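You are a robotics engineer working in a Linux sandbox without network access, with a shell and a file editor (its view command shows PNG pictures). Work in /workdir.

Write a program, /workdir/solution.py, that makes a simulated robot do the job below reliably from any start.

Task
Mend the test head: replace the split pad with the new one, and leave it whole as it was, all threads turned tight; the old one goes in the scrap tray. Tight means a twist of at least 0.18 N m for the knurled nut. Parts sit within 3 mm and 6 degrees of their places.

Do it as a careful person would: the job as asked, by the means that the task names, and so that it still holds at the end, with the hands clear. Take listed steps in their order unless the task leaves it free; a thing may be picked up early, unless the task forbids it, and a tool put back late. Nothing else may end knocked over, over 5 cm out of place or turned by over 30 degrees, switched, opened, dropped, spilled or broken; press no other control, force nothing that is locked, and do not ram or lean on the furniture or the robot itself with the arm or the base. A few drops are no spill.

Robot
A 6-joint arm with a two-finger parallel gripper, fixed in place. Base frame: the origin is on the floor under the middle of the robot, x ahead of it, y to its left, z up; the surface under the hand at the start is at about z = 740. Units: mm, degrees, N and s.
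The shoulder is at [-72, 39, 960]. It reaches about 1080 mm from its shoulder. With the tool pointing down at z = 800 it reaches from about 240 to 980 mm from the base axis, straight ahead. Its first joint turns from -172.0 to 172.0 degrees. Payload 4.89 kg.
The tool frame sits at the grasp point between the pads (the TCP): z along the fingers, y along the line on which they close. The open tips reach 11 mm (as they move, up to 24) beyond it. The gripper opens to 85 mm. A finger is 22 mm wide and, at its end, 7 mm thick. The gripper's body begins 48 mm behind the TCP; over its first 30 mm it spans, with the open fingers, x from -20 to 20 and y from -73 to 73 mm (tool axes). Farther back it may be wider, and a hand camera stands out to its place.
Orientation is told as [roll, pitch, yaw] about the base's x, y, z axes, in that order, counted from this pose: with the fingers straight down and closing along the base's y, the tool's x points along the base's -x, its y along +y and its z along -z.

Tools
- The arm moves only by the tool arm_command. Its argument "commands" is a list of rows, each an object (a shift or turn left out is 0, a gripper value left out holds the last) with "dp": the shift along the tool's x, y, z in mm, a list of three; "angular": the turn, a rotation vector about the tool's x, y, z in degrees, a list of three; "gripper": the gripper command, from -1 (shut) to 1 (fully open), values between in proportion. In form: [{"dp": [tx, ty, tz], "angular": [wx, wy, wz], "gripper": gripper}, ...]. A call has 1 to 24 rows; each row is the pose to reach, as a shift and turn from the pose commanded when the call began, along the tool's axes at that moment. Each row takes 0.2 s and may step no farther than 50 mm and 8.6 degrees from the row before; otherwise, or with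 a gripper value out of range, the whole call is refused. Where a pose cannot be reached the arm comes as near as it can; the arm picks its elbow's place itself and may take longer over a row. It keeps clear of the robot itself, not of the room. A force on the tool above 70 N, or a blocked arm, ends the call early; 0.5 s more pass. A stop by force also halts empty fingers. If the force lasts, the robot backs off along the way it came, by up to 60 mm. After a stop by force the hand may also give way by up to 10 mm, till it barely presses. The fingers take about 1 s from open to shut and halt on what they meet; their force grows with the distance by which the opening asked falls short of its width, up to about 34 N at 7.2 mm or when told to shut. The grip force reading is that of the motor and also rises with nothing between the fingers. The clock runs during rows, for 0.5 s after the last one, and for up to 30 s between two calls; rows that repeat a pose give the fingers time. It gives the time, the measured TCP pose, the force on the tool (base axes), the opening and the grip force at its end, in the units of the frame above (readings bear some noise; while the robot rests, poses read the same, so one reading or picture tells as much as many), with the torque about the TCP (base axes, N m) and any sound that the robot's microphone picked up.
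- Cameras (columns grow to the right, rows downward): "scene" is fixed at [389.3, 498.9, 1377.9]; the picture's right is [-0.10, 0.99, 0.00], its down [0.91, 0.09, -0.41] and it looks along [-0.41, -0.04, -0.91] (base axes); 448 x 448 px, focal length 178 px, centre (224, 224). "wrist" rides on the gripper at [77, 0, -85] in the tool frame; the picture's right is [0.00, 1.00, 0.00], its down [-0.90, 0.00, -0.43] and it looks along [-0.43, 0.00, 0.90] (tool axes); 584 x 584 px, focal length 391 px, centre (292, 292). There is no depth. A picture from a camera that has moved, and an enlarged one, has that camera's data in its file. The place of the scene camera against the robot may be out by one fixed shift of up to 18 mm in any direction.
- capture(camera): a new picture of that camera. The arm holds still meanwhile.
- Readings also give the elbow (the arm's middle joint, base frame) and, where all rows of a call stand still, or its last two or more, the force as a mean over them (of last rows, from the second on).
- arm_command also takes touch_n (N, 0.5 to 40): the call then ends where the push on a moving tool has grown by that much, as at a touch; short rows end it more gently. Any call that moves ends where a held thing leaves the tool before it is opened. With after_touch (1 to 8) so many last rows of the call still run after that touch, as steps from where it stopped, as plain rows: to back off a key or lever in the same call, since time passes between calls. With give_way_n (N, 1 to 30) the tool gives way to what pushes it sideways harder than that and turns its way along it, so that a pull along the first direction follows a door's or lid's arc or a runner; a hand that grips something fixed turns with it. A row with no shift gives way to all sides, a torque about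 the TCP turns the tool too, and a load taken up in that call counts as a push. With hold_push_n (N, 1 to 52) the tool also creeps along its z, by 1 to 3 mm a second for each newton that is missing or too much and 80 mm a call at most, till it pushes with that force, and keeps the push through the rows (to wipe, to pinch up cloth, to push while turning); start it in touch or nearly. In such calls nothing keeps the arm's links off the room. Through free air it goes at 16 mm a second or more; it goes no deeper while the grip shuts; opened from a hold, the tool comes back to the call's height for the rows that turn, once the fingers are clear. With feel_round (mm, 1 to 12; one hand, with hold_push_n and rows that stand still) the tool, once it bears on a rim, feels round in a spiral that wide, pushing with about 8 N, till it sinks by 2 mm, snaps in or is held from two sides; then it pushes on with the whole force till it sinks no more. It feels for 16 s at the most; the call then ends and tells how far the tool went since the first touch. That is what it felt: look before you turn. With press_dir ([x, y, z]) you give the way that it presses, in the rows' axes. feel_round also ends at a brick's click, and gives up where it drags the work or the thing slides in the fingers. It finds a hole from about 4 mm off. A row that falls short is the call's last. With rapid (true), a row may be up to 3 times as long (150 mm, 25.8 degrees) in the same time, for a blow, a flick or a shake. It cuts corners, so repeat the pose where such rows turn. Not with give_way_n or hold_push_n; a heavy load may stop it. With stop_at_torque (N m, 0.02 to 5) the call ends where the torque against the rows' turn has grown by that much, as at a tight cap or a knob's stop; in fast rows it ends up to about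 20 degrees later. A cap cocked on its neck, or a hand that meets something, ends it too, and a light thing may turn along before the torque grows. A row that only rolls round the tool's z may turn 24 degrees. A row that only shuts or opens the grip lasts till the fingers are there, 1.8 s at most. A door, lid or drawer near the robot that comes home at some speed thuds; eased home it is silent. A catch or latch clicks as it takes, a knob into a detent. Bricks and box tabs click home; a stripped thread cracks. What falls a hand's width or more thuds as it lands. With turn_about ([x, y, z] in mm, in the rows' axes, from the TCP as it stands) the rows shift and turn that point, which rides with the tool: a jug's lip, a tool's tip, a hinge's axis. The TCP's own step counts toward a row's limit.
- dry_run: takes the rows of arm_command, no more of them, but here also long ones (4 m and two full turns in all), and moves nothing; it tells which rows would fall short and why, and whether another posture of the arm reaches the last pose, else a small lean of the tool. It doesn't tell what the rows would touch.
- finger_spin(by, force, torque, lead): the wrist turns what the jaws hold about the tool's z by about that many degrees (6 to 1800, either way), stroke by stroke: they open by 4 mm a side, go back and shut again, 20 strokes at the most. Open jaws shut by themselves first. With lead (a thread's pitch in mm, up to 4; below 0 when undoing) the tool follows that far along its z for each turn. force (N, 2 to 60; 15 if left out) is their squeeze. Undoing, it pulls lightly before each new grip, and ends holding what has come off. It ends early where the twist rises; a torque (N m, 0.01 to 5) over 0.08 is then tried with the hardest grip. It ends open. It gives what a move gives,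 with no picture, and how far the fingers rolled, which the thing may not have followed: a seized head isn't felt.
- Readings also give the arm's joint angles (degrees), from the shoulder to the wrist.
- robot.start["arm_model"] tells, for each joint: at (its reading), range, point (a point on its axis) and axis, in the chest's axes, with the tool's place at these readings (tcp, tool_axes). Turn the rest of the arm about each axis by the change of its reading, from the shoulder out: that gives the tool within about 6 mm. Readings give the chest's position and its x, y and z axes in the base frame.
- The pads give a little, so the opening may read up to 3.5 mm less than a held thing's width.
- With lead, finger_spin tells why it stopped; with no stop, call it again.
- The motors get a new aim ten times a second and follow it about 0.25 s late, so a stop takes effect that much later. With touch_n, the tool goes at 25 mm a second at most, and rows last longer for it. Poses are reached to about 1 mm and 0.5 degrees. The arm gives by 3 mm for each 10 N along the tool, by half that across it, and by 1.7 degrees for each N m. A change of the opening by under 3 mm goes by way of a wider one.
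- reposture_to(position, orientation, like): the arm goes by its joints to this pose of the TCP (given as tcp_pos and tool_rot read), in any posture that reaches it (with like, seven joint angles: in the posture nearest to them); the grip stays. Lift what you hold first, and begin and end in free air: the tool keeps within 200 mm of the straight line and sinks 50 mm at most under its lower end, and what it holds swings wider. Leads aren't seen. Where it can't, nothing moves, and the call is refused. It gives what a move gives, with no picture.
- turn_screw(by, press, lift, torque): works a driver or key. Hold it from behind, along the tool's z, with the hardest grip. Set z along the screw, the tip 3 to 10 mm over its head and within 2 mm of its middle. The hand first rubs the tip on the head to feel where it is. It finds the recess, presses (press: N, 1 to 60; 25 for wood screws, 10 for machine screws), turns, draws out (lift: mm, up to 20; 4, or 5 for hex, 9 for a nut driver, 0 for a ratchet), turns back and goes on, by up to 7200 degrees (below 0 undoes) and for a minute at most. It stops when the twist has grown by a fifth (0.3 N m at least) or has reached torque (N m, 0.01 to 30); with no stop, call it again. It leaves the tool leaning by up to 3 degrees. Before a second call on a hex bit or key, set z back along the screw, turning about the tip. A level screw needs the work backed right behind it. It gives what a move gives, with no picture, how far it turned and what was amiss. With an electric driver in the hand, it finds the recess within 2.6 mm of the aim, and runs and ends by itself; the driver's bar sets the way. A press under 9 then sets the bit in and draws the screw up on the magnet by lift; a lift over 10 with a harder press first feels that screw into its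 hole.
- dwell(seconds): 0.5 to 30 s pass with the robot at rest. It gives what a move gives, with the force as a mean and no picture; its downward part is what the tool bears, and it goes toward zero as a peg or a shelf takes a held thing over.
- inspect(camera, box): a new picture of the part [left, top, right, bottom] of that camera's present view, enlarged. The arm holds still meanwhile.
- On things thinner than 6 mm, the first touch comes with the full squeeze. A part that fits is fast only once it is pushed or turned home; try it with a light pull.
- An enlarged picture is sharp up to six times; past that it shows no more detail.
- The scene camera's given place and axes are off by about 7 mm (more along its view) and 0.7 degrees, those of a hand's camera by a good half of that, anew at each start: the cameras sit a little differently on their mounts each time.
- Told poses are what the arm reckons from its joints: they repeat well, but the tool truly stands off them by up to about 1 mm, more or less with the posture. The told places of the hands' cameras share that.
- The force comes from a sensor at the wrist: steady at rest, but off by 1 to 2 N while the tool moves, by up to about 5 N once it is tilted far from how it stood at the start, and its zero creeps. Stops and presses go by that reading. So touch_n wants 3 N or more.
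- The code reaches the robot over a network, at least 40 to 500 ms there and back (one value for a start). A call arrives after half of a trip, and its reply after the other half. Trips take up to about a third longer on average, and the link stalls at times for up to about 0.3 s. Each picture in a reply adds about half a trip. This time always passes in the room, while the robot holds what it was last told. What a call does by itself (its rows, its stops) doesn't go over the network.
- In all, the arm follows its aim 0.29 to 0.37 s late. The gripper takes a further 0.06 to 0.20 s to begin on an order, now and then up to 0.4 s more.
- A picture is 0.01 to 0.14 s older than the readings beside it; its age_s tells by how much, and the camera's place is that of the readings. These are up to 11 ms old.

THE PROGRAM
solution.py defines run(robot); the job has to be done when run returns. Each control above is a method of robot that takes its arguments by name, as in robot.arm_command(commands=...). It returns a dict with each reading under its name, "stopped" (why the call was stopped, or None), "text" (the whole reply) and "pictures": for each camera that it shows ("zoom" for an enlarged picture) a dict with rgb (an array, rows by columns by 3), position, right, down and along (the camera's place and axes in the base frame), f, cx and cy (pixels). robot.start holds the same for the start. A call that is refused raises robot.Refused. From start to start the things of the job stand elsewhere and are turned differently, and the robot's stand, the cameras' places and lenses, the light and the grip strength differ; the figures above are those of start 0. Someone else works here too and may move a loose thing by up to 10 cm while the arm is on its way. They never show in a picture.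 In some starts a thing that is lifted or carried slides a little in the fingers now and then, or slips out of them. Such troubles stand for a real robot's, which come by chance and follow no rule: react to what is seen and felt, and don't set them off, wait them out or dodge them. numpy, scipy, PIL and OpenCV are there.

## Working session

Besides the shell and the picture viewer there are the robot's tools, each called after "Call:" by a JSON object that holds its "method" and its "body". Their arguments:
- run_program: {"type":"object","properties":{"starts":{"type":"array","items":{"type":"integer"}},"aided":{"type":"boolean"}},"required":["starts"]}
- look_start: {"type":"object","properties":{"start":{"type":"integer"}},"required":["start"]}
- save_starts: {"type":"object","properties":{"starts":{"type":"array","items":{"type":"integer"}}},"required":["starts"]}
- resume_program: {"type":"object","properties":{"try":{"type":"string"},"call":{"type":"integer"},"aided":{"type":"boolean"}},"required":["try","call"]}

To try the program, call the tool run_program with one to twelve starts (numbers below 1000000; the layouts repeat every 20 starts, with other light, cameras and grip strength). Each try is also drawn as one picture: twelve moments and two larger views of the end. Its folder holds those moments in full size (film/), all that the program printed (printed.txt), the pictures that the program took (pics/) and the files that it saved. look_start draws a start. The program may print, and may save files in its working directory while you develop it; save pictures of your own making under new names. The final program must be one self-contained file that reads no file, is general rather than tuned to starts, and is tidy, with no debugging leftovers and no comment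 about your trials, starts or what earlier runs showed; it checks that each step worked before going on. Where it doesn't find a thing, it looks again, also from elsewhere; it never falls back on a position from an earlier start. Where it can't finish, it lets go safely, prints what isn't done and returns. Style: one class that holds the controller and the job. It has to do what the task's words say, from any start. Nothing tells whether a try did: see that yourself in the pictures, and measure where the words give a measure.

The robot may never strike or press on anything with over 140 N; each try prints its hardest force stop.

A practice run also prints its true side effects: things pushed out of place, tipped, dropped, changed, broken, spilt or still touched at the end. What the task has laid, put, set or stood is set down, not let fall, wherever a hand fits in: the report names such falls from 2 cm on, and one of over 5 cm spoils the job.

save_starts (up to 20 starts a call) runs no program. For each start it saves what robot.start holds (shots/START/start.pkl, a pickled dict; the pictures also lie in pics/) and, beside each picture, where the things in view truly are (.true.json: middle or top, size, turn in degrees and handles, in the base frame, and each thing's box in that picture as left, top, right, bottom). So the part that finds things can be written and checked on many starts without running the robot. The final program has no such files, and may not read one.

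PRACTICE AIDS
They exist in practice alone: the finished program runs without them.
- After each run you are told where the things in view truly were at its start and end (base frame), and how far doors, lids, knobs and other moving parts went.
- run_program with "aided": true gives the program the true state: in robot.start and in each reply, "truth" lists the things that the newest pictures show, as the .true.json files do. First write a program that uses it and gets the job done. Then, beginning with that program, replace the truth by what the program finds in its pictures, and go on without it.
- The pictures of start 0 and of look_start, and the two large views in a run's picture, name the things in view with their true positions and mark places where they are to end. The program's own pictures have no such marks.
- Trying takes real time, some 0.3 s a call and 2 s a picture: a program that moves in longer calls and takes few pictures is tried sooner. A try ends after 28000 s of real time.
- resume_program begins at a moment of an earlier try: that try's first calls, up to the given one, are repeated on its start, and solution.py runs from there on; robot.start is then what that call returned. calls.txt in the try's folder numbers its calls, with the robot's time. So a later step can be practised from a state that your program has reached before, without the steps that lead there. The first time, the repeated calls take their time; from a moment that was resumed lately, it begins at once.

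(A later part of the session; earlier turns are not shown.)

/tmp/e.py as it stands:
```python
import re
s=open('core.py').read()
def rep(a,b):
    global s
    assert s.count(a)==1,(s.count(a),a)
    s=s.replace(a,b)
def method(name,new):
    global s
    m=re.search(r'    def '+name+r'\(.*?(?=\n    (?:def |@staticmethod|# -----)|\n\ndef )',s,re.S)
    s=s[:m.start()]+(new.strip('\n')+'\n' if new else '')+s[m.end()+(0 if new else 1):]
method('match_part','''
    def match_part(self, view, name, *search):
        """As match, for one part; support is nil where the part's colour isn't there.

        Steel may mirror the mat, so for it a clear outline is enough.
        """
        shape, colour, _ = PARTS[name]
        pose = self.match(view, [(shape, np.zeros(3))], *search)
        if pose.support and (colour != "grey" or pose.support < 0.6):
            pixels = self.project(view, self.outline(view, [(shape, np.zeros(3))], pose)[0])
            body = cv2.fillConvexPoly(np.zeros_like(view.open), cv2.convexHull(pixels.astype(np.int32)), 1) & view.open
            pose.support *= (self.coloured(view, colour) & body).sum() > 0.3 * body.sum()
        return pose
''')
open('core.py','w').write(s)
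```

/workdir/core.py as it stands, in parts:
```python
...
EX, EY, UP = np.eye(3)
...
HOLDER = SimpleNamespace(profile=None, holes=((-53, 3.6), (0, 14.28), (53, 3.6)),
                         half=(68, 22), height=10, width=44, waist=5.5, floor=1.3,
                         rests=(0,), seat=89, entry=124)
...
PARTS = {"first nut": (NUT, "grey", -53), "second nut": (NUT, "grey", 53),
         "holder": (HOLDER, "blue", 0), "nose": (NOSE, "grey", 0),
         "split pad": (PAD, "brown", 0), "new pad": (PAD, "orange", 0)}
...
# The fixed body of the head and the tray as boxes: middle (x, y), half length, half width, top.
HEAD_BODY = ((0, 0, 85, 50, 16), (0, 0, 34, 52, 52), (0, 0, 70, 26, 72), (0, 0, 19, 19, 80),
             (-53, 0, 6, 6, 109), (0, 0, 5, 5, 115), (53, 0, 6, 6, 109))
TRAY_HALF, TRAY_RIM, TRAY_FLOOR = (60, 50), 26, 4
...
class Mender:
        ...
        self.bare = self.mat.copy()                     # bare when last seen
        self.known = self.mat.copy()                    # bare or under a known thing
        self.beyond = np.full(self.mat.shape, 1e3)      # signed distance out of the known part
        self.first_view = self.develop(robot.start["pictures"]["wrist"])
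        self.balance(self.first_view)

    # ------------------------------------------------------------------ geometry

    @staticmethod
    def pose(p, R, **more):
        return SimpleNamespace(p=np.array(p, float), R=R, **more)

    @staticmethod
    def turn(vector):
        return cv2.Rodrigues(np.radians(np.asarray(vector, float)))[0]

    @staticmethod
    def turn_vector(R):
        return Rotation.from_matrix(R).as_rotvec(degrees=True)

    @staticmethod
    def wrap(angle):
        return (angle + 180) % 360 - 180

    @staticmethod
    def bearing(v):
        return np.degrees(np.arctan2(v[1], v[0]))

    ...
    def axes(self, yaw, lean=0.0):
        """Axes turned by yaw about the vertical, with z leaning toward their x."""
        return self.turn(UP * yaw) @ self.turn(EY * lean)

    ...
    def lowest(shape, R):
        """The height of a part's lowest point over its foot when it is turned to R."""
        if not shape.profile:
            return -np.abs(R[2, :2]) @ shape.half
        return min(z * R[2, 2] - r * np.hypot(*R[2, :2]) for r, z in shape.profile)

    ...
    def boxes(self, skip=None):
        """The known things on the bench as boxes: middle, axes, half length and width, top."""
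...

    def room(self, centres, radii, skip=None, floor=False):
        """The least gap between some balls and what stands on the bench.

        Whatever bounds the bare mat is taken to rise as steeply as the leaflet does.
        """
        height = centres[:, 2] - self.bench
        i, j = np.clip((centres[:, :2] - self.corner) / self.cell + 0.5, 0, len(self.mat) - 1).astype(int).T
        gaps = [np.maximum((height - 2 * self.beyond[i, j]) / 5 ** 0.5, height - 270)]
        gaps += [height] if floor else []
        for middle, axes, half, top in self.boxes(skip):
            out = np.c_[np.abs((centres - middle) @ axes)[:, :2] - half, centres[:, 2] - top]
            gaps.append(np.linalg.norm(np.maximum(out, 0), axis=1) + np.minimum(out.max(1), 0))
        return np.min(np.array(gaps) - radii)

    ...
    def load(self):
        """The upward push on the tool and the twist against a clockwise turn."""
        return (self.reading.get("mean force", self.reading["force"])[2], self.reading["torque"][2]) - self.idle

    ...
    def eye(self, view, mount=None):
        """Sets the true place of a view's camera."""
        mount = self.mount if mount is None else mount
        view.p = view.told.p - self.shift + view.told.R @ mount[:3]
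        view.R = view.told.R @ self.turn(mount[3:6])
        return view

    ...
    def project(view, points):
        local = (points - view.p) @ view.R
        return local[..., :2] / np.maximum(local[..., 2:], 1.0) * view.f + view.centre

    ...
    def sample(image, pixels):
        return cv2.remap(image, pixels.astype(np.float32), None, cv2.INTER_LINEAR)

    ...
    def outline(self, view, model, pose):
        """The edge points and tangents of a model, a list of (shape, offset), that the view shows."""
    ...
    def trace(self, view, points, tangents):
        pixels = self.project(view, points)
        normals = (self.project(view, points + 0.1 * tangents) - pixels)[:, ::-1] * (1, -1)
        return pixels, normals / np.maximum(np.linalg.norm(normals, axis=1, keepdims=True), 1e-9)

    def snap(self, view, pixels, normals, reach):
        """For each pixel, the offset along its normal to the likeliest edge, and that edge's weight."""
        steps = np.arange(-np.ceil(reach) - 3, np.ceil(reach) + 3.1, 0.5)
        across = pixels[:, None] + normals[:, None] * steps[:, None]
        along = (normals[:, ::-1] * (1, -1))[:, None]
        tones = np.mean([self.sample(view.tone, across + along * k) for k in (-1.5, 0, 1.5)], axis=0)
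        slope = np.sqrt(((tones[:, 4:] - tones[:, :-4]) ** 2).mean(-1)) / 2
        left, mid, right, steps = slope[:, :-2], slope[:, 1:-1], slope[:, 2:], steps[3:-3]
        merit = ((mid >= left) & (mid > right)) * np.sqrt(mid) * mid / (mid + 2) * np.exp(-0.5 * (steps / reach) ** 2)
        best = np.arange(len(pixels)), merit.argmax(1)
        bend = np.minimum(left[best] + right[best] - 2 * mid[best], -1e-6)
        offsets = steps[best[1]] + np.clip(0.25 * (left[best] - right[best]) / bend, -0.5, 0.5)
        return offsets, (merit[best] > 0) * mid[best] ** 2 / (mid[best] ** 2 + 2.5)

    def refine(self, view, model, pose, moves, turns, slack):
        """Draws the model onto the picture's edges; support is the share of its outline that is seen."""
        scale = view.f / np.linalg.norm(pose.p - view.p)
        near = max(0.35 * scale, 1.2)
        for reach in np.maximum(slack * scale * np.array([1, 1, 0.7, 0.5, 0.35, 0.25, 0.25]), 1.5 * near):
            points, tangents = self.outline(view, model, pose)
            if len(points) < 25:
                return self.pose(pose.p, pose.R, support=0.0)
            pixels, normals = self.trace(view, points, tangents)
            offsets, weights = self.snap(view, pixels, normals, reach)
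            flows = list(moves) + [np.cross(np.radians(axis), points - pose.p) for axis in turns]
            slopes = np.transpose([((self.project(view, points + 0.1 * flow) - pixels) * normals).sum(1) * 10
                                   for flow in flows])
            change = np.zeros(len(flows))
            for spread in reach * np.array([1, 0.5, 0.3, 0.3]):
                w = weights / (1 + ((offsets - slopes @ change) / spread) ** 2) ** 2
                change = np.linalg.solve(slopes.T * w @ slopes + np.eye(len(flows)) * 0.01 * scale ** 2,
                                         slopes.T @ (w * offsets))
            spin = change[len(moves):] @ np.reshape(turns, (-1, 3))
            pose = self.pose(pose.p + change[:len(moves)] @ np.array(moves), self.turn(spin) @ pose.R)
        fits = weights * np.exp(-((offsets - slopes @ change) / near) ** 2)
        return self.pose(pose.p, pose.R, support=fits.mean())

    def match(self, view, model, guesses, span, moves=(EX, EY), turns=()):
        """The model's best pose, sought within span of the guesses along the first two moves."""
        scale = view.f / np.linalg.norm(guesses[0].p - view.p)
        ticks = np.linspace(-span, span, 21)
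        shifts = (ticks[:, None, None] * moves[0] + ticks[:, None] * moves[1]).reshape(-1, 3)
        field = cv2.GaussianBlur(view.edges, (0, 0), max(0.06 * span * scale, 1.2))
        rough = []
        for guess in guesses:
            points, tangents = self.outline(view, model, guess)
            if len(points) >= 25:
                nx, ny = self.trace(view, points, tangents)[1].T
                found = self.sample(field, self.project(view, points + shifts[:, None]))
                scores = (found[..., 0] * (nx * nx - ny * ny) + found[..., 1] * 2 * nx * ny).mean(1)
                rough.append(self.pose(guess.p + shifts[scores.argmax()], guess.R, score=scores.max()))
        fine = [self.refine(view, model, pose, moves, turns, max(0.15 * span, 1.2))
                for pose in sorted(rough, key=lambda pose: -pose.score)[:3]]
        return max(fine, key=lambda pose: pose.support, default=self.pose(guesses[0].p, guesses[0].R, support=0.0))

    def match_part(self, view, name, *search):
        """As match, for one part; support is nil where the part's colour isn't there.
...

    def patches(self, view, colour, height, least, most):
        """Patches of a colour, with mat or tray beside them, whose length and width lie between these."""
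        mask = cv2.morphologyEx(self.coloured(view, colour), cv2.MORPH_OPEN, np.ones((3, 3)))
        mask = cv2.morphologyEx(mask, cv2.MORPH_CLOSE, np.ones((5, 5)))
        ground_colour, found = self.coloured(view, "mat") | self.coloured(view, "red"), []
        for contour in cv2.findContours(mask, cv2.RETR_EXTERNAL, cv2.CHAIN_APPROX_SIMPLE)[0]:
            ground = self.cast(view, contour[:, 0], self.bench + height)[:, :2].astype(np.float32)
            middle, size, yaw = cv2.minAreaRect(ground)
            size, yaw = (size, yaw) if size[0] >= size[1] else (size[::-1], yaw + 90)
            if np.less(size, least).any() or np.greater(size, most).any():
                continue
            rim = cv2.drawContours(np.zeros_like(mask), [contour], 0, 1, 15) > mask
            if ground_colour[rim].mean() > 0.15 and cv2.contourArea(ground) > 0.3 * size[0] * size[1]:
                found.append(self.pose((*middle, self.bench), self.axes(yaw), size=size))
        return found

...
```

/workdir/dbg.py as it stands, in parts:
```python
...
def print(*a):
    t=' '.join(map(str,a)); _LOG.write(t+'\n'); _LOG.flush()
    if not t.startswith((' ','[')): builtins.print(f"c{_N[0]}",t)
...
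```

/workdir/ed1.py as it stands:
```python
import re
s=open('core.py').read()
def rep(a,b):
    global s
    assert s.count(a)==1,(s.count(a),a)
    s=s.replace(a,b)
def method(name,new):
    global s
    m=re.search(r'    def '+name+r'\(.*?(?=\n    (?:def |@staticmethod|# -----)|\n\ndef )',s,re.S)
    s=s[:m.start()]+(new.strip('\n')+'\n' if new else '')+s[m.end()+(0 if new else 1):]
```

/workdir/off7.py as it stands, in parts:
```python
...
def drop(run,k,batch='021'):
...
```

View /tmp/m.png

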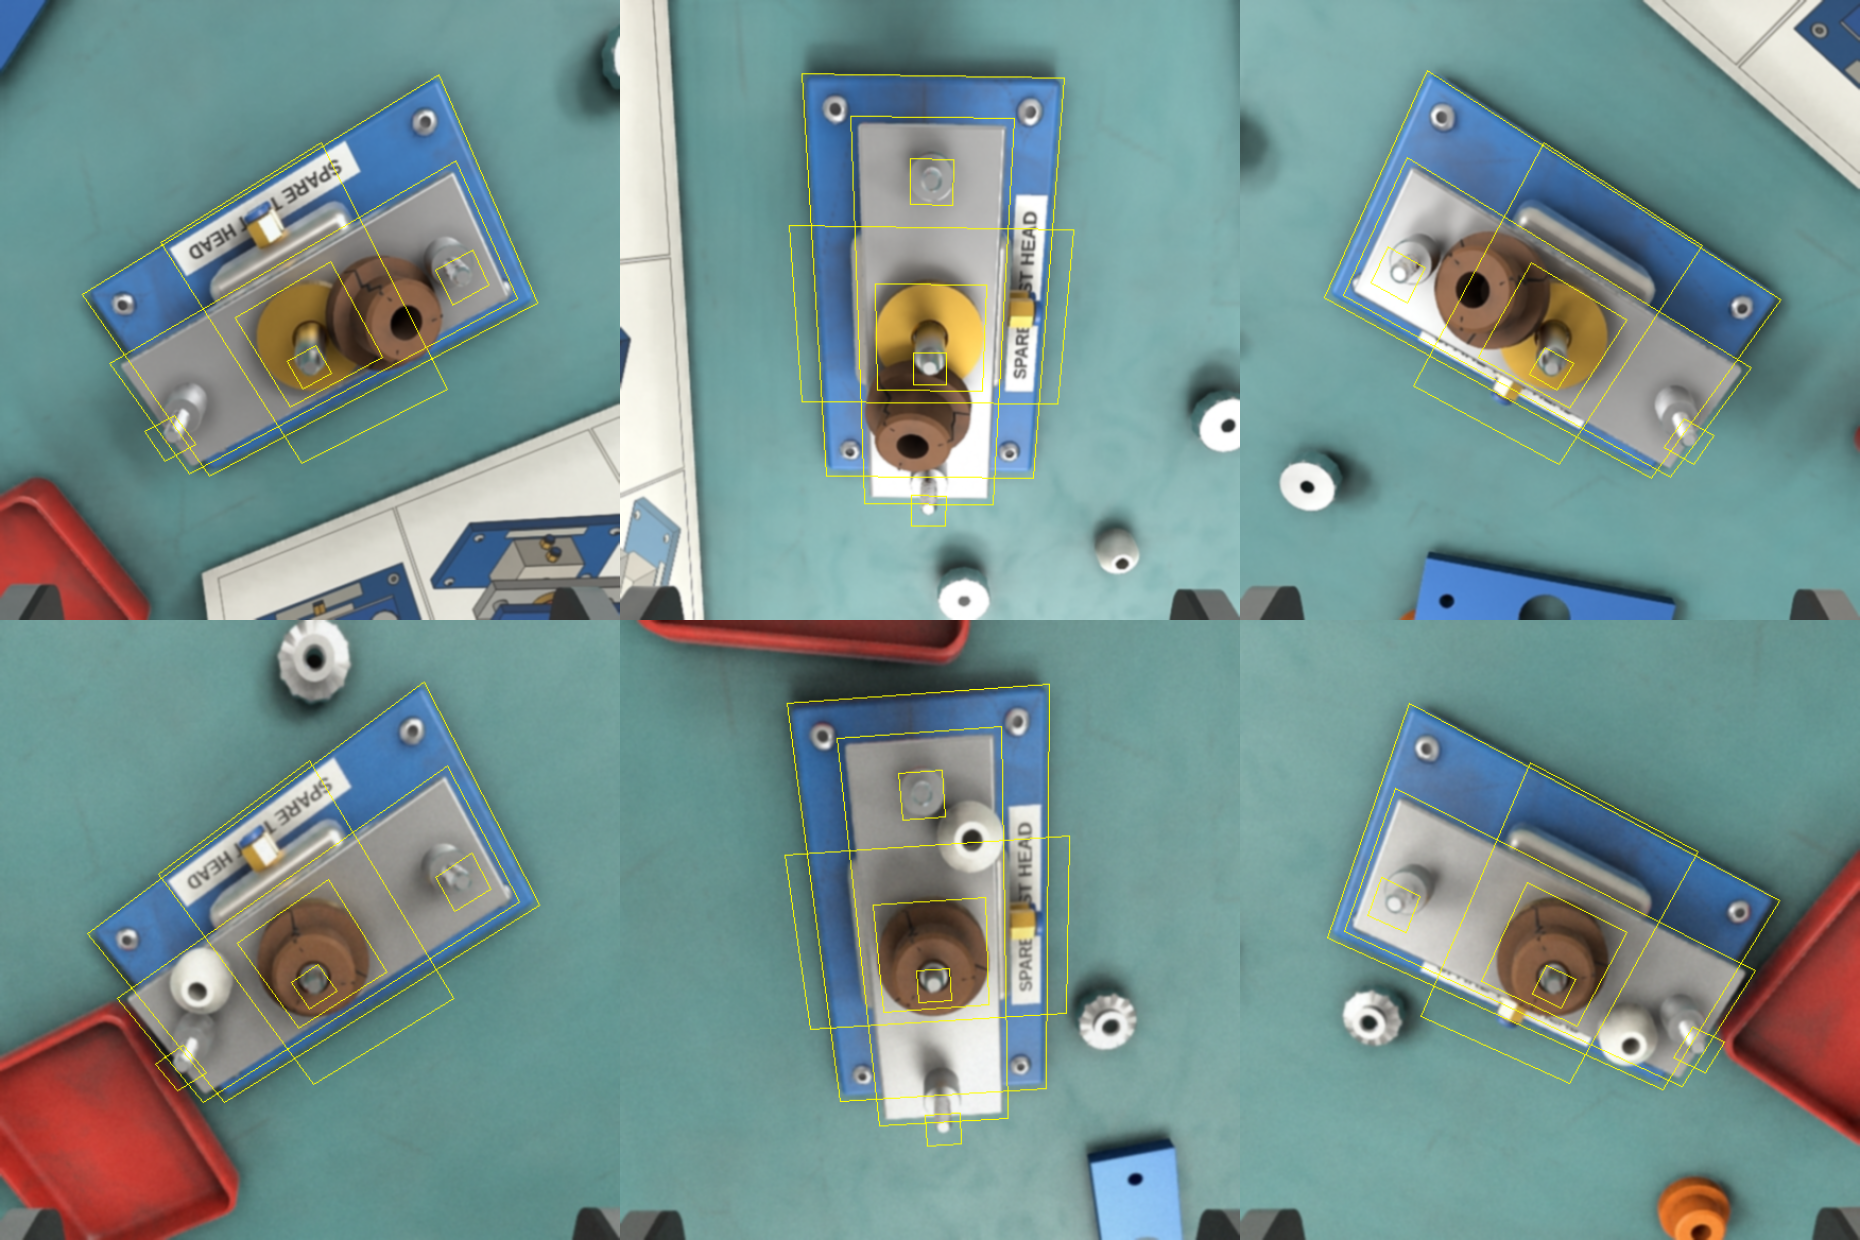

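```bash
cd /workdir && cat ed1.py - > /tmp/e.py <<'EOF'
rep('''HEAD_BODY = ((0, 0, 85, 50, 16), (0, 0, 34, 52, 52), (0, 0, 70, 26, 72), (0, 0, 19, 19, 80),
             (-53, 0, 6, 6, 109), (0, 0, 5, 5, 115), (53, 0, 6, 6, 109))''','''HEAD_BODY = ((0, 0, 85, 50, 16), (0, 0, 33, 31, 52), (0, 0, 7, 46, 52), (0, 0, 69, 25, 72),
             (0, 0, 19, 19, 80), (-53, 0, 6, 6, 109), (0, 0, 5, 5, 115), (53, 0, 6, 6, 109))''')
rep('''    def room(self, centres''','''    def level(self, point, skip):
        """The height of the bench at a point, or of the known thing that stands there."""
        return max([self.bench] + [top for middle, axes, half, top in self.boxes(skip)
                                   if (np.abs((point - middle) @ axes)[:2] < half).all()])

    def room(self, centres''')
rep('''    def patches(self''','''    def poses_on(self, shape, spot, tilts, step):
        """A part's poses on a spot, tipped by these tilts toward every side, about a step apart."""
        poses = []
        for tilt in tilts:
            for side in np.linspace(0, 360, int(360 * np.sin(np.radians(tilt)) / step) + 1, endpoint=False):
                for spin in (-8, -4, 0, 4, 8) if shape is HOLDER else (0,):
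                    R = self.axes(side, tilt) @ self.axes(spin - side) @ spot.R
                    poses.append(self.pose(spot.p - (*(R[:2, 2] * shape.height / 2), self.lowest(shape, R)), R))
        return poses

    def patches(self''')
open('core.py','w').write(s)
EOF
python3 /tmp/e.py
cat > off8.py <<'EOF'
from off7 import *
cases=[(1,3),(2,2),(3,3),(5,1),(5,5),(6,5),(7,8),(8,2),(9,2),(10,2),(11,2),(0,2),(0,1),(8,1),(8,4),(7,5),(6,7),(4,1)]
part=int(sys.argv[1])
for run,k in cases[part::2]:
    m,name,tr,view=drop(run,k); shape=PARTS[name][0]
    T=[np.array(t['centre']) for t in tr]
    print(run,k,name,[(((t-m.head.p)@m.head.R).round(),u.get('tilt')) for t,u in zip(T,tr)])
    for i in (0,1):
        v=view(i,1); t0=time.time(); res=[]
        for x in range(-100,101,20):
            for y in range(-60,61,20):
                p=m.head.p+m.head.R@(x,y,0); p[2]=m.level(p,name)
                sight=(v.p-p)/np.linalg.norm(v.p-p)
                r=m.match_part(v,name,m.poses_on(shape,m.pose(p,m.head.R),np.arange(0,181,22.5),22.5),10,(EX,EY,sight),(EX,EY,UP))
                r.mid=r.p+r.R[:,2]*shape.height/2; res.append(r)
        out=[]
        for r in sorted(res,key=lambda r:-r.support):
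            if all(np.linalg.norm(r.mid-o.mid)>6 for o in out): out.append(r)
        print(f'   v{i} {time.time()-t0:.0f}s',' '.join(f"{r.support:.2f}{((r.mid-m.head.p)@m.head.R).round().astype(int).tolist()}t{m.tilt(r.R):.0f}{'*' if any(np.linalg.norm(r.mid-t)<12 for t in T) else ''}" for r in out[:5]),flush=True)
EOF
export OMP_NUM_THREADS=1 OPENBLAS_NUM_THREADS=1; (timeout 570 python3 off8.py 0 > /tmp/o0 2>&1 &  timeout 570 python3 off8.py 1 > /tmp/o1 2>&1; wait); cat /tmp/o0 /tmp/o1
```

```text
1 3 second nut [(array([ -87., -121.,    9.]), 0), (array([ 39.,  18., 108.]), 0)]
   v0 29s 0.79[-13, -39, 31]t91 0.75[11, -41, 25]t89 0.75[39, 18, 109]t1* 0.72[-5, -40, 73]t91 0.64[90, 30, 30]t65
   v1 30s 0.79[30, -37, 21]t82 0.79[22, -38, 20]t82 0.76[-22, -41, 32]t96 0.71[20, -30, 112]t95 0.70[7, -30, 117]t95
3 3 second nut [(array([-202., -393.,    2.]), 56), (array([ 42.,  18., 113.]), 93)]
   v0 30s 0.81[-22, -39, 34]t91 0.74[11, -41, 23]t89 0.71[-4, -39, 73]t91 0.64[89, 30, 31]t65 0.64[80, -29, 49]t69
   v1 30s 0.75[21, -36, 40]t95 0.72[-21, -36, 37]t94 0.70[5, -30, 107]t95 0.70[16, -30, 110]t95 0.68[-24, 29, 106]t97
5 5 nose [(array([ 38., -15.,  81.]), 0)]
   v0 24s 0.82[-15, -39, 31]t91 0.82[-9, -40, 76]t89 0.81[37, -15, 85]t1* 0.78[29, -39, 22]t89 0.77[106, 6, 1]t68
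   v1 24s 0.82[-13, -35, 32]t85 0.82[105, 21, 37]t96 0.81[109, 30, 11]t96 0.80[-48, -36, 28]t95 0.80[39, -14, 83]t0*
7 8 split pad [(array([-28.,   5.,  89.]), 18)]
   v0 44s 0.84[-28, 5, 89]t18* 0.54[-7, 8, 95]t109 0.47[-30, 30, 30]t109 0.45[-38, -14, 100]t85 0.45[-13, -14, 98]t85
   v1 44s 0.77[-29, 5, 88]t18* 0.44[-77, 9, 15]t117 0.42[-74, 9, 22]t115 0.37[-32, 23, 91]t88 0.31[-50, 8, 82]t4
9 2 second nut [(array([ 575., -643., -726.]), 90), (array([ 43., -12., 113.]), 90)]
   v0 36s 0.84[43, -12, 114]t90* 0.79[-14, -39, 31]t91 0.74[10, -41, 24]t89 0.73[5, -40, 68]t89 0.64[89, 1, 29]t66
   v1 36s 0.78[-22, -41, 30]t97 0.69[-7, -28, 73]t81 0.66[-23, -30, 107]t96 0.66[80, -10, 27]t92 0.66[-51, -40, 11]t80
11 2 second nut [(array([-158.,  -18.,    9.]), 0), (array([ 32., -18., 113.]), 90)]
   v0 35s 0.82[-28, -39, 34]t91 0.81[24, -39, 34]t91 0.73[4, -40, 70]t89 0.62[79, -29, 50]t69 0.61[70, -34, 41]t112
   v1 36s 0.76[-22, -41, 31]t97 0.68[-7, -28, 75]t81 0.68[-54, 36, 42]t96 0.64[22, -32, 39]t86 0.64[-16, 41, 38]t97
0 1 first nut [(array([-120.,   60.,   12.]), 43), (array([ 52.,   0., 108.]), 0)]
   v0 36s 0.81[-21, -39, 37]t92 0.76[24, -39, 36]t92 0.67[2, -41, 78]t92 0.67[67, -36, 51]t110 0.65[-93, 65, 21]t115
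   v1 35s 0.69[9, 37, 8]t85 0.67[4, 37, 75]t95 0.66[30, -42, 25]t98 0.66[-43, 33, 53]t94 0.66[-21, 36, 16]t85
8 4 nose []
   v0 22s 0.81[-10, -39, 70]t90 0.80[29, -39, 24]t90 0.80[-16, -39, 29]t90 0.75[-55, -16, 87]t84 0.72[19, 30, 40]t108
   v1 24s 0.85[35, -32, 62]t98 0.85[-25, -36, 31]t94 0.84[23, -32, 63]t87 0.83[-13, -36, 34]t86 0.80[34, -35, 41]t94
6 7 split pad [(array([ 22., -78.,  11.]), 0)]
   v0 45s 0.41[17, -70, 20]t137 0.00[-92, -54, 19]t91 0.00[-94, -37, 22]t94 0.00[-93, -19, 25]t94 0.00[-102, 10, 17]t157
2 2 second nut [(array([ -85., -122.,    9.]), 0), (array([ 30.,   8., 108.]), 0)]
   v0 29s 0.79[-29, -39, 36]t90 0.68[10, -41, 26]t89 0.67[29, 8, 109]t1* 0.66[-6, -24, 125]t84 0.64[5, -39, 69]t86
   v1 31s 0.79[-8, -33, 70]t86 0.74[-7, -38, 37]t93 0.71[31, -42, 34]t94 0.69[-52, -35, 45]t93 0.62[51, -31, 102]t93
5 1 first nut [(array([-49., -12., 109.]), 7), (array([ 53.,   0., 108.]), 0)]
   v0 30s 0.81[-12, -39, 32]t91 0.76[52, -1, 111]t1* 0.71[-5, -40, 74]t91 0.68[23, -45, 36]t88 0.66[-50, -11, 108]t12*
   v1 30s 0.85[111, 50, 13]t96 0.81[107, 8, -5]t83 0.78[-49, -12, 110]t7* 0.75[18, -37, 33]t95 0.70[30, -42, 27]t96
6 5 nose [(array([  1.,  -3., 117.]), 25)]
   v0 24s 0.83[-15, -39, 33]t92 0.81[8, -40, 75]t92 0.79[17, -39, 30]t91 0.76[1, -4, 122]t23* 0.73[-55, -16, 84]t83
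   v1 25s 0.89[-31, -38, 15]t99 0.87[32, -40, 8]t99 0.82[-46, -36, 37]t84 0.81[-48, 32, 66]t86 0.81[54, -37, 34]t84
8 2 second nut [(array([ 45., -49.,  21.]), 0)]
   v0 36s 0.78[-29, -39, 34]t90 0.73[11, -41, 22]t89 0.71[50, -48, 13]t18* 0.68[-4, -39, 65]t90 0.66[-3, -23, 120]t83
   v1 37s 0.83[-10, -35, 35]t85 0.77[-20, -35, 36]t85 0.73[21, -35, 34]t86 0.73[44, -51, 14]t10* 0.71[10, -30, 123]t94
10 2 second nut [(array([-53.,   0., 114.]), 0), (array([68., -9., 21.]), 0)]
   v0 35s 0.81[-22, -39, 37]t92 0.77[23, -39, 38]t92 0.72[-66, -10, 40]t81 0.71[-7, -40, 80]t92 0.69[-53, 0, 115]t2*
   v1 37s 0.77[-53, 0, 115]t1* 0.74[29, -43, 23]t98 0.70[73, 18, 48]t86 0.68[78, -5, 50]t92 0.67[-51, -41, 32]t98
0 2 second nut [(array([-120.,   60.,   12.]), 43), (array([39., 68.,  9.]), 180)]
   v0 35s 0.78[-12, -39, 36]t92 0.78[24, -39, 35]t92 0.73[-65, -10, 41]t82 0.70[-11, -40, 78]t92 0.64[95, 39, 12]t67
   v1 36s 0.74[18, -35, 31]t79 0.71[30, -37, 26]t79 0.71[-50, 33, 53]t94 0.69[38, 68, 5]t178* 0.69[9, 36, 8]t86
8 1 first nut [(array([ 53.,   0., 108.]), 0)]
   v0 36s 0.79[-29, -39, 34]t90 0.73[11, -41, 22]t89 0.73[52, -1, 111]t1* 0.66[-5, -39, 68]t90 0.64[-21, -23, 116]t85
   v1 35s 0.82[-22, -36, 31]t85 0.81[30, -36, 34]t83 0.77[-20, -36, 37]t83 0.75[-28, -36, 35]t83 0.71[8, -30, 120]t94
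7 5 nose [(array([ -27., -126.,    8.]), 0)]
   v0 24s 0.82[25, -39, 38]t88 0.81[-16, -41, 26]t91 0.78[-9, -42, 65]t91 0.74[-55, -16, 89]t83 0.73[47, -17, 95]t83
   v1 23s 0.81[-8, -29, 79]t98 0.81[-18, -38, 14]t96 0.81[-48, -36, 29]t95 0.80[-59, 36, 30]t85 0.78[-58, -36, 32]t85
4 1 first nut [(array([-122.,   15.,    8.]), 180), (array([ 53.,   0., 107.]), 0)]
   v0 38s 0.82[23, -39, 37]t91 0.80[-12, -39, 36]t91 0.72[52, -1, 111]t0* 0.70[-6, -40, 76]t91 0.60[76, 34, 36]t71
```

```bash
cd /workdir && cat ed1.py - > /tmp/e.py <<'EOF'
rep('''        fits = weights * np.exp(-((offsets - slopes @ change) / near) ** 2)
        return self.pose(pose.p, pose.R, support=fits.mean())
''','''        fits = weights * np.exp(-((offsets - slopes @ change) / near) ** 2)
        found = self.sample(view.edges, (pixels + normals * offsets[:, None])[None])[0]
        aligned = (found * self.doubled(normals)).sum(1) > 0.85 * np.linalg.norm(found, axis=1)
        return self.pose(pose.p, pose.R, support=fits.mean(), clarity=self.by_direction(fits * aligned, normals).min())
''')
rep('''                nx, ny = self.trace(view, points, tangents)[1].T
                found = self.sample(field, self.project(view, points + shifts[:, None]))
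                scores = (found[..., 0] * (nx * nx - ny * ny) + found[..., 1] * 2 * nx * ny).mean(1)
''','''                normals = self.trace(view, points, tangents)[1]
                found = self.sample(field, self.project(view, points + shifts[:, None]))
                scores = self.by_direction(np.einsum("spk,pk->sp", found, self.doubled(normals)), normals)
                scores = np.sqrt(np.maximum(scores, 0)).mean(1)
''')
rep('''    def snap(self''','''    @staticmethod
    def doubled(normals):
        nx, ny = normals.T
        return np.c_[nx * nx - ny * ny, 2 * nx * ny]

    def by_direction(self, values, normals):
        """The means of values along an outline, for each of four directions in which it runs."""
        doubled = self.doubled(normals)
        shares = np.maximum(np.c_[doubled, -doubled], 0) ** 2 + 0.02
        return values @ (shares / shares.sum(0))

    def snap(self''')
s=s.replace("support=0.0)","support=0.0, clarity=0.0)")
open('core.py','w').write(s)
EOF
python3 /tmp/e.py
sed -i 's/key=lambda r:-r.support/key=lambda r:-r.clarity*(r.support>0)/; s/f"{r.support:.2f}{/f"{r.clarity:.2f}\/{r.support:.2f}{/' off8.py
sed -i 's/return max(fine, key=lambda pose: pose.support,/return max(fine, key=lambda pose: pose.support + pose.clarity,/' core.py
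export OMP_NUM_THREADS=1 OPENBLAS_NUM_THREADS=1; (timeout 575 python3 off8.py 0 > /tmp/o0 2>&1 &  timeout 575 python3 off8.py 1 > /tmp/o1 2>&1; wait); cat /tmp/o0 /tmp/o1 | cut -c1-140
```

```text
1 3 second nut [(array([ -87., -121.,    9.]), 0), (array([ 39.,  18., 108.]), 0)]
   v0 36s 0.50/0.74[38, 18, 109]t1* 0.30/0.81[-28, -39, 33]t91 0.26/0.63[90, 30, 29]t65 0.26/0.63[69, -33, 26]t69 0.25/0.45[-2, -5, 131]t3
   v1 36s 0.55/0.64[37, 20, 104]t9* 0.39/0.76[-22, -41, 32]t96 0.38/0.79[30, -37, 21]t82 0.30/0.70[7, -30, 117]t95 0.28/0.60[-100, 42, 11]t9
3 3 second nut [(array([-202., -393.,    2.]), 56), (array([ 42.,  18., 113.]), 93)]
   v0 39s 0.35/0.82[-28, -39, 32]t91 0.28/0.54[40, 17, 115]t93* 0.27/0.42[-2, -4, 129]t3 0.20/0.62[83, -28, 41]t69 0.20/0.54[64, 52, 12]t113
   v1 38s 0.40/0.74[-23, -41, 30]t96 0.28/0.60[38, 32, 32]t88 0.27/0.38[0, 0, 123]t19 0.26/0.66[-20, -30, 115]t95 0.25/0.68[-24, 29, 106]t97
5 5 nose [(array([ 38., -15.,  81.]), 0)]
   v0 25s 0.64/0.81[37, -15, 85]t1* 0.43/0.65[-6, -10, 145]t164 0.36/0.72[72, -11, 34]t83 0.33/0.47[-72, 29, 25]t107 0.32/0.74[-32, -39, 27]
   v1 25s 0.66/0.80[39, -14, 83]t0* 0.22/0.70[79, -8, 21]t88 0.21/0.74[57, -32, 73]t95 0.21/0.46[-98, 0, 2]t74 0.21/0.61[-92, -39, 16]t65
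7 8 split pad [(array([-28.,   5.,  89.]), 18)]
   v0 44s 0.71/0.84[-28, 5, 89]t18* 0.31/0.45[-29, 10, 81]t146* 0.20/0.41[-36, 31, 28]t110 0.19/0.37[-31, 33, 23]t138 0.19/0.54[-7, 8, 95]t1
   v1 45s 0.58/0.77[-29, 5, 88]t18* 0.18/0.42[-74, 9, 22]t115 0.16/0.44[-77, 9, 15]t117 0.15/0.33[-43, 9, 90]t131 0.06/0.31[-50, 8, 82]t4
9 2 second nut [(array([ 575., -643., -726.]), 90), (array([ 43., -12., 113.]), 90)]
   v0 38s 0.49/0.84[43, -12, 114]t90* 0.32/0.81[24, -39, 33]t91 0.31/0.64[97, 36, 12]t66 0.31/0.82[-28, -39, 33]t91 0.28/0.43[-4, -5, 129]t1
   v1 39s 0.39/0.78[-22, -41, 30]t97 0.33/0.66[-28, -25, 97]t85 0.28/0.67[-12, -37, 61]t97 0.28/0.56[43, -12, 115]t89* 0.20/0.39[6, -1, 100]
11 2 second nut [(array([-158.,  -18.,    9.]), 0), (array([ 32., -18., 113.]), 90)]
   v0 38s 0.34/0.55[37, -17, 116]t90* 0.33/0.82[-28, -39, 34]t91 0.33/0.80[24, -39, 34]t91 0.26/0.41[3, -3, 124]t27 0.22/0.43[-39, -34, 32]t
   v1 31s 0.35/0.76[-22, -41, 31]t97 0.28/0.64[-23, -24, 105]t84 0.26/0.38[0, 0, 123]t20 0.25/0.60[-15, 22, 123]t84 0.23/0.68[-7, -28, 75]t8
0 1 first nut [(array([-120.,   60.,   12.]), 43), (array([ 52.,   0., 108.]), 0)]
   v0 33s 0.34/0.48[58, 4, 113]t52* 0.34/0.79[-27, -39, 38]t92 0.31/0.43[47, -2, 123]t28 0.28/0.61[67, -30, 33]t70 0.26/0.62[-68, 38, 28]t70
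   v1 30s 0.34/0.48[55, 1, 115]t14* 0.33/0.61[-25, -43, 24]t98 0.28/0.62[35, -20, 116]t79 0.27/0.61[-104, -20, 23]t59 0.27/0.65[-11, 28, 133
8 4 nose []
   v0 23s 0.47/0.62[-7, -9, 145]t165 0.27/0.76[-32, -39, 27]t90 0.25/0.44[-69, 27, 30]t106 0.25/0.76[-55, -16, 87]t84 0.24/0.80[29, -39, 24]
   v1 22s 0.29/0.67[-69, 40, 24]t64 0.27/0.85[1, -34, 58]t86 0.22/0.73[78, -8, 21]t89 0.22/0.69[-78, -16, 31]t88 0.21/0.85[-25, -36, 31]t94
2 2 second nut [(array([ -85., -122.,    9.]), 0), (array([ 30.,   8., 108.]), 0)]
   v0 37s 0.42/0.66[30, 8, 109]t1* 0.31/0.79[-29, -39, 36]t90 0.31/0.51[35, 13, 110]t46* 0.19/0.39[2, -4, 128]t30 0.18/0.59[17, -41, 26]t88
   v1 36s 0.54/0.59[28, 9, 105]t12* 0.43/0.79[-8, -33, 70]t86 0.34/0.74[-20, -42, 37]t94 0.31/0.68[31, -35, 43]t87 0.25/0.69[-52, -35, 45]t9
5 1 first nut [(array([-49., -12., 109.]), 7), (array([ 53.,   0., 108.]), 0)]
   v0 39s 0.59/0.76[52, -1, 111]t1* 0.56/0.64[-49, -12, 109]t12* 0.31/0.81[-29, -39, 33]t91 0.26/0.45[58, 2, 117]t59* 0.25/0.62[46, 25, 132]
   v1 37s 0.65/0.78[-49, -12, 110]t7* 0.44/0.59[55, 1, 111]t10* 0.31/0.77[-22, -41, 32]t96 0.29/0.64[-20, 22, 115]t84 0.25/0.39[0, 0, 124]t1
6 5 nose [(array([  1.,  -3., 117.]), 25)]
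   v0 25s 0.58/0.76[1, -4, 122]t23* 0.42/0.56[6, 0, 99]t165 0.40/0.72[0, -40, 70]t94 0.38/0.74[-31, -39, 27]t89 0.35/0.70[-60, -17, 91]t97
   v1 25s 0.66/0.73[2, -3, 122]t24* 0.24/0.41[-5, -10, 103]t25 0.24/0.66[51, 69, 22]t92 0.22/0.73[78, 13, 24]t89 0.20/0.45[52, 0, 88]t2
8 2 second nut [(array([ 45., -49.,  21.]), 0)]
   v0 36s 0.61/0.71[50, -48, 13]t18* 0.44/0.60[49, -48, 26]t35* 0.36/0.78[-29, -39, 34]t90 0.26/0.64[17, -41, 21]t89 0.21/0.44[-6, -6, 134]t
   v1 37s 0.69/0.73[44, -51, 14]t10* 0.36/0.75[-9, -38, 70]t95 0.35/0.80[-21, -36, 34]t85 0.25/0.41[48, -46, 28]t22* 0.24/0.61[-46, 5, 119]t
10 2 second nut [(array([-53.,   0., 114.]), 0), (array([68., -9., 21.]), 0)]
   v0 39s 0.53/0.68[-53, 0, 115]t3* 0.53/0.60[-55, 5, 107]t19* 0.29/0.77[23, -39, 38]t92 0.28/0.80[-28, -39, 36]t92 0.26/0.43[3, -3, 123]t28
   v1 39s 0.65/0.77[-53, 0, 115]t1* 0.35/0.61[62, -21, 111]t79 0.30/0.65[-27, -44, 20]t99 0.29/0.64[-7, -27, 75]t79 0.20/0.35[4, -5, 132]t40
0 2 second nut [(array([-120.,   60.,   12.]), 43), (array([39., 68.,  9.]), 180)]
   v0 38s 0.42/0.64[40, 70, 5]t175* 0.33/0.78[24, -39, 35]t92 0.30/0.55[1, -37, 63]t88 0.29/0.80[-28, -39, 36]t92 0.27/0.64[95, 39, 12]t67
   v1 33s 0.47/0.69[38, 68, 5]t178* 0.34/0.71[30, -42, 29]t98 0.33/0.64[-25, -43, 23]t98 0.32/0.61[35, -20, 116]t79 0.29/0.61[-7, -28, 74]t7
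8 1 first nut [(array([ 53.,   0., 108.]), 0)]
   v0 35s 0.51/0.73[52, -1, 111]t1* 0.36/0.79[-29, -39, 34]t90 0.36/0.49[57, 3, 115]t56* 0.25/0.47[-6, -6, 134]t19 0.19/0.53[33, -38, 14]t89
   v1 32s 0.38/0.82[-22, -36, 31]t85 0.35/0.49[54, -2, 115]t15* 0.32/0.81[30, -36, 34]t83 0.29/0.71[8, -30, 120]t94 0.28/0.77[-20, -36, 37]t
7 5 nose [(array([ -27., -126.,    8.]), 0)]
   v0 23s 0.49/0.62[-7, -10, 147]t164 0.38/0.75[-32, -39, 26]t88 0.31/0.71[-56, -15, 79]t97 0.30/0.82[25, -39, 38]t88 0.26/0.67[-56, 10, 87]
   v1 21s 0.38/0.62[6, 0, 128]t162 0.25/0.87[33, -37, 25]t98 0.21/0.68[49, -32, 76]t95 0.20/0.79[77, -8, -6]t93 0.20/0.76[77, 13, 25]t90
4 1 first nut [(array([-122.,   15.,    8.]), 180), (array([ 53.,   0., 107.]), 0)]
   v0 32s 0.54/0.72[52, -1, 111]t0* 0.38/0.54[60, 4, 108]t48* 0.34/0.81[-28, -39, 36]t91 0.32/0.82[23, -39, 37]t91 0.22/0.41[-2, -5, 130]t2
```

```bash
cd /workdir && cat ed1.py - > /tmp/e.py <<'EOF'
method('refine','''
    def gauge(self, view, model, pose, moves, turns, reach):
        """How far the picture's edges lie off a model's outline, and how each move and turn shifts it."""
        points, tangents = self.outline(view, model, pose)
        if len(points) < 25:
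            return None
        pixels, normals = self.trace(view, points, tangents)
        offsets, weights = self.snap(view, pixels, normals, reach)
        flows = list(moves) + [np.cross(np.radians(axis), points - pose.p) for axis in turns]
        slopes = [((self.project(view, points + 0.1 * flow) - pixels) * normals).sum(1) * 10 for flow in flows]
        edges = self.sample(view.edges, (pixels + normals * offsets[:, None])[None])[0]
        aligned = (edges * self.doubled(normals)).sum(1) > 0.85 * np.linalg.norm(edges, axis=1)
        return offsets, weights, np.transpose(slopes), normals, aligned

    def refine(self, views, model, pose, moves, turns, slack):
        """Draws the model onto the pictures' edges.

        Support is the share of its outline that is seen; clarity is that share in the worst direction.
        """
        scale = views[0].f / np.linalg.norm(pose.p - views[0].p)
        near = max(0.35 * scale, 1.2)
        for reach in np.maximum(slack * scale * np.array([1, 1, 0.7, 0.5, 0.35, 0.25, 0.25]), 1.5 * near):
            gauges = [self.gauge(view, model, pose, moves, turns, reach) for view in views]
            if not all(gauges):
                return self.pose(pose.p, pose.R, support=0.0, clarity=0.0)
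            offsets, weights, slopes, normals, aligned = map(np.concatenate, zip(*gauges))
            change = np.zeros(slopes.shape[1])
            for spread in reach * np.array([1, 0.5, 0.3, 0.3]):
                w = weights / (1 + ((offsets - slopes @ change) / spread) ** 2) ** 2
                change = np.linalg.solve(slopes.T * w @ slopes + np.eye(len(change)) * 0.01 * scale ** 2,
                                         slopes.T @ (w * offsets))
            spin = change[len(moves):] @ np.reshape(turns, (-1, 3))
            pose = self.pose(pose.p + change[:len(moves)] @ np.array(moves), self.turn(spin) @ pose.R)
        fits = [weights * np.exp(-((offsets - slopes @ change) / near) ** 2) for offsets, weights, slopes, *_ in gauges]
        clarity = [self.by_direction(fit * aligned, normals).min() for fit, (*_, normals, aligned) in zip(fits, gauges)]
        return self.pose(pose.p, pose.R, support=np.concatenate(fits).mean(), clarity=np.mean(clarity))
''')
rep("offsets, weights, slopes, normals, aligned = map(np.concatenate, zip(*gauges))","offsets, weights, slopes, *_ = map(np.concatenate, zip(*gauges))")
rep("self.refine(view, model","self.refine([view], model")
open('core.py','w').write(s)
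EOF
python3 /tmp/e.py
cat > off8.py <<'EOF'
from off7 import *
import os
cases=[(1,3),(2,2),(3,3),(5,1),(5,5),(6,5),(7,8),(8,2),(9,2),(10,2),(11,2),(0,2),(8,1),(8,4),(7,5),(4,1)]
part=int(sys.argv[1])
for run,k in cases[part::2]:
    m,name,tr,view=drop(run,k); shape=PARTS[name][0]
    T=[np.array(t['centre']) for t in tr]
    print(run,k,name,[(((t-m.head.p)@m.head.R).round().tolist(),u.get('tilt')) for t,u in zip(T,tr)])
    V=[view(i,1) for i in range(3)]
    for i in (0,):
        v=V[i]; t0=time.time(); res=[]; f=f'/tmp/scan_{run}_{k}_{i}.pkl'
        if os.path.exists(f): res=pickle.load(open(f,'rb'))
        else:
          for x in range(-100,101,20):
            for y in range(-60,61,20):
                p=m.head.p+m.head.R@(x,y,0); p[2]=m.level(p,name)
                sight=(v.p-p)/np.linalg.norm(v.p-p)
                r=m.match_part(v,name,m.poses_on(shape,m.pose(p,m.head.R),np.arange(0,181,22.5),22.5),10,(EX,EY,sight),(EX,EY,UP))
                r.mid=r.p+r.R[:,2]*shape.height/2; res.append(r)
          pickle.dump(res,open(f,'wb'))
        out=[]
        for r in sorted(res,key=lambda r:-r.clarity*(r.support>0)):
            if all(np.linalg.norm(r.mid-o.mid)>12 for o in out): out.append(r)
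        for r in out[:5]:
            q=m.refine(V,[(shape,np.zeros(3))],r,(EX,EY,UP),(EX,EY,UP),3); q.mid=q.p+q.R[:,2]*shape.height/2
            print('    ',' -> '.join(f"{r.clarity:.2f}/{r.support:.2f}{((r.mid-m.head.p)@m.head.R).round().astype(int).tolist()}t{m.tilt(r.R):.0f}{'*' if any(np.linalg.norm(r.mid-t)<12 for t in T) else ''}" for r in (r,q)),flush=True)
EOF
export OMP_NUM_THREADS=1 OPENBLAS_NUM_THREADS=1; (timeout 575 python3 off8.py 0 > /tmp/o0 2>&1 &  timeout 575 python3 off8.py 1 > /tmp/o1 2>&1; wait); cat /tmp/o0 /tmp/o1 | cut -c1-140
```

```text
1 3 second nut [([-87.0, -121.0, 9.0], 0), ([39.0, 18.0, 108.0], 0)]
     0.50/0.74[38, 18, 109]t1* -> 0.45/0.63[39, 18, 108]t1*
     0.30/0.81[-28, -39, 33]t91 -> 0.12/0.35[-29, -39, 28]t90
     0.26/0.63[90, 30, 29]t65 -> 0.10/0.31[90, 30, 30]t65
     0.26/0.63[69, -33, 26]t69 -> 0.09/0.34[69, -33, 27]t69
     0.25/0.45[-2, -5, 131]t3 -> 0.10/0.24[-3, -5, 133]t2
3 3 second nut [([-202.0, -393.0, 2.0], 56), ([42.0, 18.0, 113.0], 93)]
     0.35/0.82[-28, -39, 32]t91 -> 0.11/0.38[-28, -39, 28]t90
     0.28/0.54[40, 17, 115]t93* -> 0.29/0.62[41, 17, 113]t93*
     0.27/0.42[-2, -4, 129]t3 -> 0.07/0.23[-2, -6, 134]t4
     0.20/0.62[83, -28, 41]t69 -> 0.12/0.32[83, -28, 41]t68
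     0.20/0.54[64, 52, 12]t113 -> 0.07/0.27[64, 52, 12]t113
5 5 nose [([38.0, -15.0, 81.0], 0)]
     0.64/0.81[37, -15, 85]t1* -> 0.56/0.74[38, -14, 80]t0*
     0.43/0.65[-6, -10, 145]t164 -> 0.18/0.29[-6, -10, 146]t164
     0.36/0.72[72, -11, 34]t83 -> 0.06/0.38[72, -10, 32]t83
     0.33/0.47[-72, 29, 25]t107 -> 0.08/0.29[-71, 28, 26]t105
     0.32/0.74[-32, -39, 27]t89 -> 0.11/0.44[-32, -39, 24]t89
7 8 split pad [([-28.0, 5.0, 89.0], 18)]
     0.71/0.84[-28, 5, 89]t18* -> 0.58/0.76[-28, 5, 90]t18*
     0.20/0.41[-36, 31, 28]t110 -> 0.07/0.29[-36, 30, 29]t108
     0.19/0.54[-7, 8, 95]t109 -> 0.10/0.35[-7, 8, 97]t109
     0.07/0.34[-10, -11, 92]t113 -> 0.03/0.25[-10, -11, 86]t114
     0.01/0.00[-96, -52, 33]t139 -> 0.00/0.07[-94, -52, 41]t140
9 2 second nut [([575.0, -643.0, -726.0], 90), ([43.0, -12.0, 113.0], 90)]
     0.49/0.84[43, -12, 114]t90* -> 0.28/0.60[43, -12, 113]t91*
     0.32/0.81[24, -39, 33]t91 -> 0.12/0.36[24, -39, 32]t92
     0.31/0.64[97, 36, 12]t66 -> 0.10/0.31[96, 36, 14]t66
     0.31/0.82[-28, -39, 33]t91 -> 0.11/0.28[-28, -39, 36]t91
     0.28/0.43[-4, -5, 129]t17 -> 0.09/0.24[-3, -4, 126]t13
11 2 second nut [([-158.0, -18.0, 9.0], 0), ([32.0, -18.0, 113.0], 90)]
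     0.34/0.55[37, -17, 116]t90* -> 0.25/0.47[38, -16, 113]t89*
     0.33/0.82[-28, -39, 34]t91 -> 0.11/0.35[-28, -39, 37]t91
     0.33/0.80[24, -39, 34]t91 -> 0.13/0.42[24, -39, 32]t91
     0.26/0.41[3, -3, 124]t27 -> 0.11/0.26[4, -3, 125]t34
     0.22/0.43[-39, -34, 32]t92 -> 0.08/0.23[-39, -34, 29]t93
8 1 first nut [([53.0, 0.0, 108.0], 0)]
     0.51/0.73[52, -1, 111]t1* -> 0.53/0.63[53, 0, 108]t3*
     0.36/0.79[-29, -39, 34]t90 -> 0.13/0.34[-29, -39, 27]t90
     0.25/0.47[-6, -6, 134]t19 -> 0.09/0.23[-6, -6, 134]t19
     0.19/0.53[33, -38, 14]t89 -> 0.10/0.32[34, -38, 12]t89
     0.18/0.36[7, 2, 116]t56 -> 0.10/0.32[6, 0, 118]t49
7 5 nose [([-27.0, -126.0, 8.0], 0)]
     0.49/0.62[-7, -10, 147]t164 -> 0.18/0.32[-6, -10, 146]t164
     0.38/0.75[-32, -39, 26]t88 -> 0.13/0.46[-32, -38, 15]t88
     0.31/0.71[-56, -15, 79]t97 -> 0.13/0.39[-56, -15, 79]t97
     0.30/0.82[25, -39, 38]t88 -> 0.09/0.49[24, -39, 45]t88
     0.26/0.67[-56, 10, 87]t72 -> 0.07/0.34[-56, 10, 87]t72
2 2 second nut [([-85.0, -122.0, 9.0], 0), ([30.0, 8.0, 108.0], 0)]
     0.42/0.66[30, 8, 109]t1* -> 0.43/0.59[30, 8, 108]t1*
     0.31/0.79[-29, -39, 36]t90 -> 0.11/0.33[-29, -39, 22]t88
     0.19/0.39[2, -4, 128]t30 -> 0.02/0.22[2, -3, 124]t38
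     0.18/0.59[17, -41, 26]t88 -> 0.06/0.34[18, -41, 28]t88
     0.17/0.50[19, 31, 44]t109 -> 0.06/0.28[19, 30, 44]t109
5 1 first nut [([-49.0, -12.0, 109.0], 7), ([53.0, 0.0, 108.0], 0)]
     0.59/0.76[52, -1, 111]t1* -> 0.52/0.67[53, 0, 107]t1*
     0.56/0.64[-49, -12, 109]t12* -> 0.53/0.66[-49, -12, 109]t7*
     0.31/0.81[-29, -39, 33]t91 -> 0.13/0.38[-29, -39, 35]t91
     0.25/0.62[46, 25, 132]t113 -> 0.09/0.34[47, 25, 131]t113
     0.23/0.42[2, -3, 124]t23 -> 0.09/0.26[3, -3, 125]t29
6 5 nose [([1.0, -3.0, 117.0], 25)]
     0.58/0.76[1, -4, 122]t23* -> 0.54/0.67[1, -3, 118]t25*
     0.42/0.56[6, 0, 99]t165 -> 0.13/0.30[5, 0, 101]t163
     0.40/0.72[0, -40, 70]t94 -> 0.07/0.29[0, -39, 73]t98
     0.38/0.74[-31, -39, 27]t89 -> 0.10/0.38[-32, -39, 32]t89
     0.35/0.70[-60, -17, 91]t97 -> 0.06/0.30[-62, -16, 83]t97
8 2 second nut [([45.0, -49.0, 21.0], 0)]
     0.61/0.71[50, -48, 13]t18* -> 0.43/0.55[45, -49, 21]t4*
     0.44/0.60[49, -48, 26]t35* -> 0.35/0.49[46, -49, 21]t10*
     0.36/0.78[-29, -39, 34]t90 -> 0.13/0.34[-29, -39, 22]t90
     0.26/0.64[17, -41, 21]t89 -> 0.08/0.37[18, -40, 18]t87
     0.21/0.44[-6, -6, 134]t21 -> 0.07/0.23[-6, -6, 135]t19
10 2 second nut [([-53.0, 0.0, 114.0], 0), ([68.0, -9.0, 21.0], 0)]
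     0.53/0.68[-53, 0, 115]t3* -> 0.44/0.61[-53, 0, 115]t1*
     0.29/0.77[23, -39, 38]t92 -> 0.12/0.39[22, -39, 42]t92
     0.28/0.80[-28, -39, 36]t92 -> 0.10/0.31[-27, -39, 42]t92
     0.26/0.43[3, -3, 123]t28 -> 0.08/0.21[4, -4, 126]t35
     0.22/0.71[5, -40, 80]t92 -> 0.06/0.32[4, -40, 74]t92
0 2 second nut [([-120.0, 60.0, 12.0], 43), ([39.0, 68.0, 9.0], 180)]
     0.42/0.64[40, 70, 5]t175* -> 0.39/0.61[39, 67, 11]t177*
     0.33/0.78[24, -39, 35]t92 -> 0.04/0.37[25, -39, 41]t92
     0.30/0.55[1, -37, 63]t88 -> 0.09/0.26[1, -38, 65]t87
     0.29/0.80[-28, -39, 36]t92 -> 0.06/0.31[-27, -39, 41]t92
     0.27/0.64[95, 39, 12]t67 -> 0.09/0.35[96, 39, 11]t67
8 4 nose []
     0.47/0.62[-7, -9, 145]t165 -> 0.18/0.28[-7, -9, 144]t165
     0.27/0.76[-32, -39, 27]t90 -> 0.10/0.49[-32, -39, 17]t90
     0.25/0.44[-69, 27, 30]t106 -> 0.06/0.30[-70, 28, 27]t107
     0.25/0.76[-55, -16, 87]t84 -> 0.09/0.45[-56, -16, 82]t84
     0.24/0.80[29, -39, 24]t90 -> 0.09/0.45[29, -39, 26]t90
4 1 first nut [([-122.0, 15.0, 8.0], 180), ([53.0, 0.0, 107.0], 0)]
     0.54/0.72[52, -1, 111]t0* -> 0.48/0.64[53, 0, 108]t1*
     0.34/0.81[-28, -39, 36]t91 -> 0.11/0.27[-28, -40, 44]t92
     0.32/0.82[23, -39, 37]t91 -> 0.14/0.33[23, -39, 40]t94
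     0.22/0.41[-2, -5, 130]t2 -> 0.07/0.22[-2, -6, 133]t1
     0.21/0.60[91, -2, 16]t98 -> 0.04/0.19[89, -2, 18]t100
```

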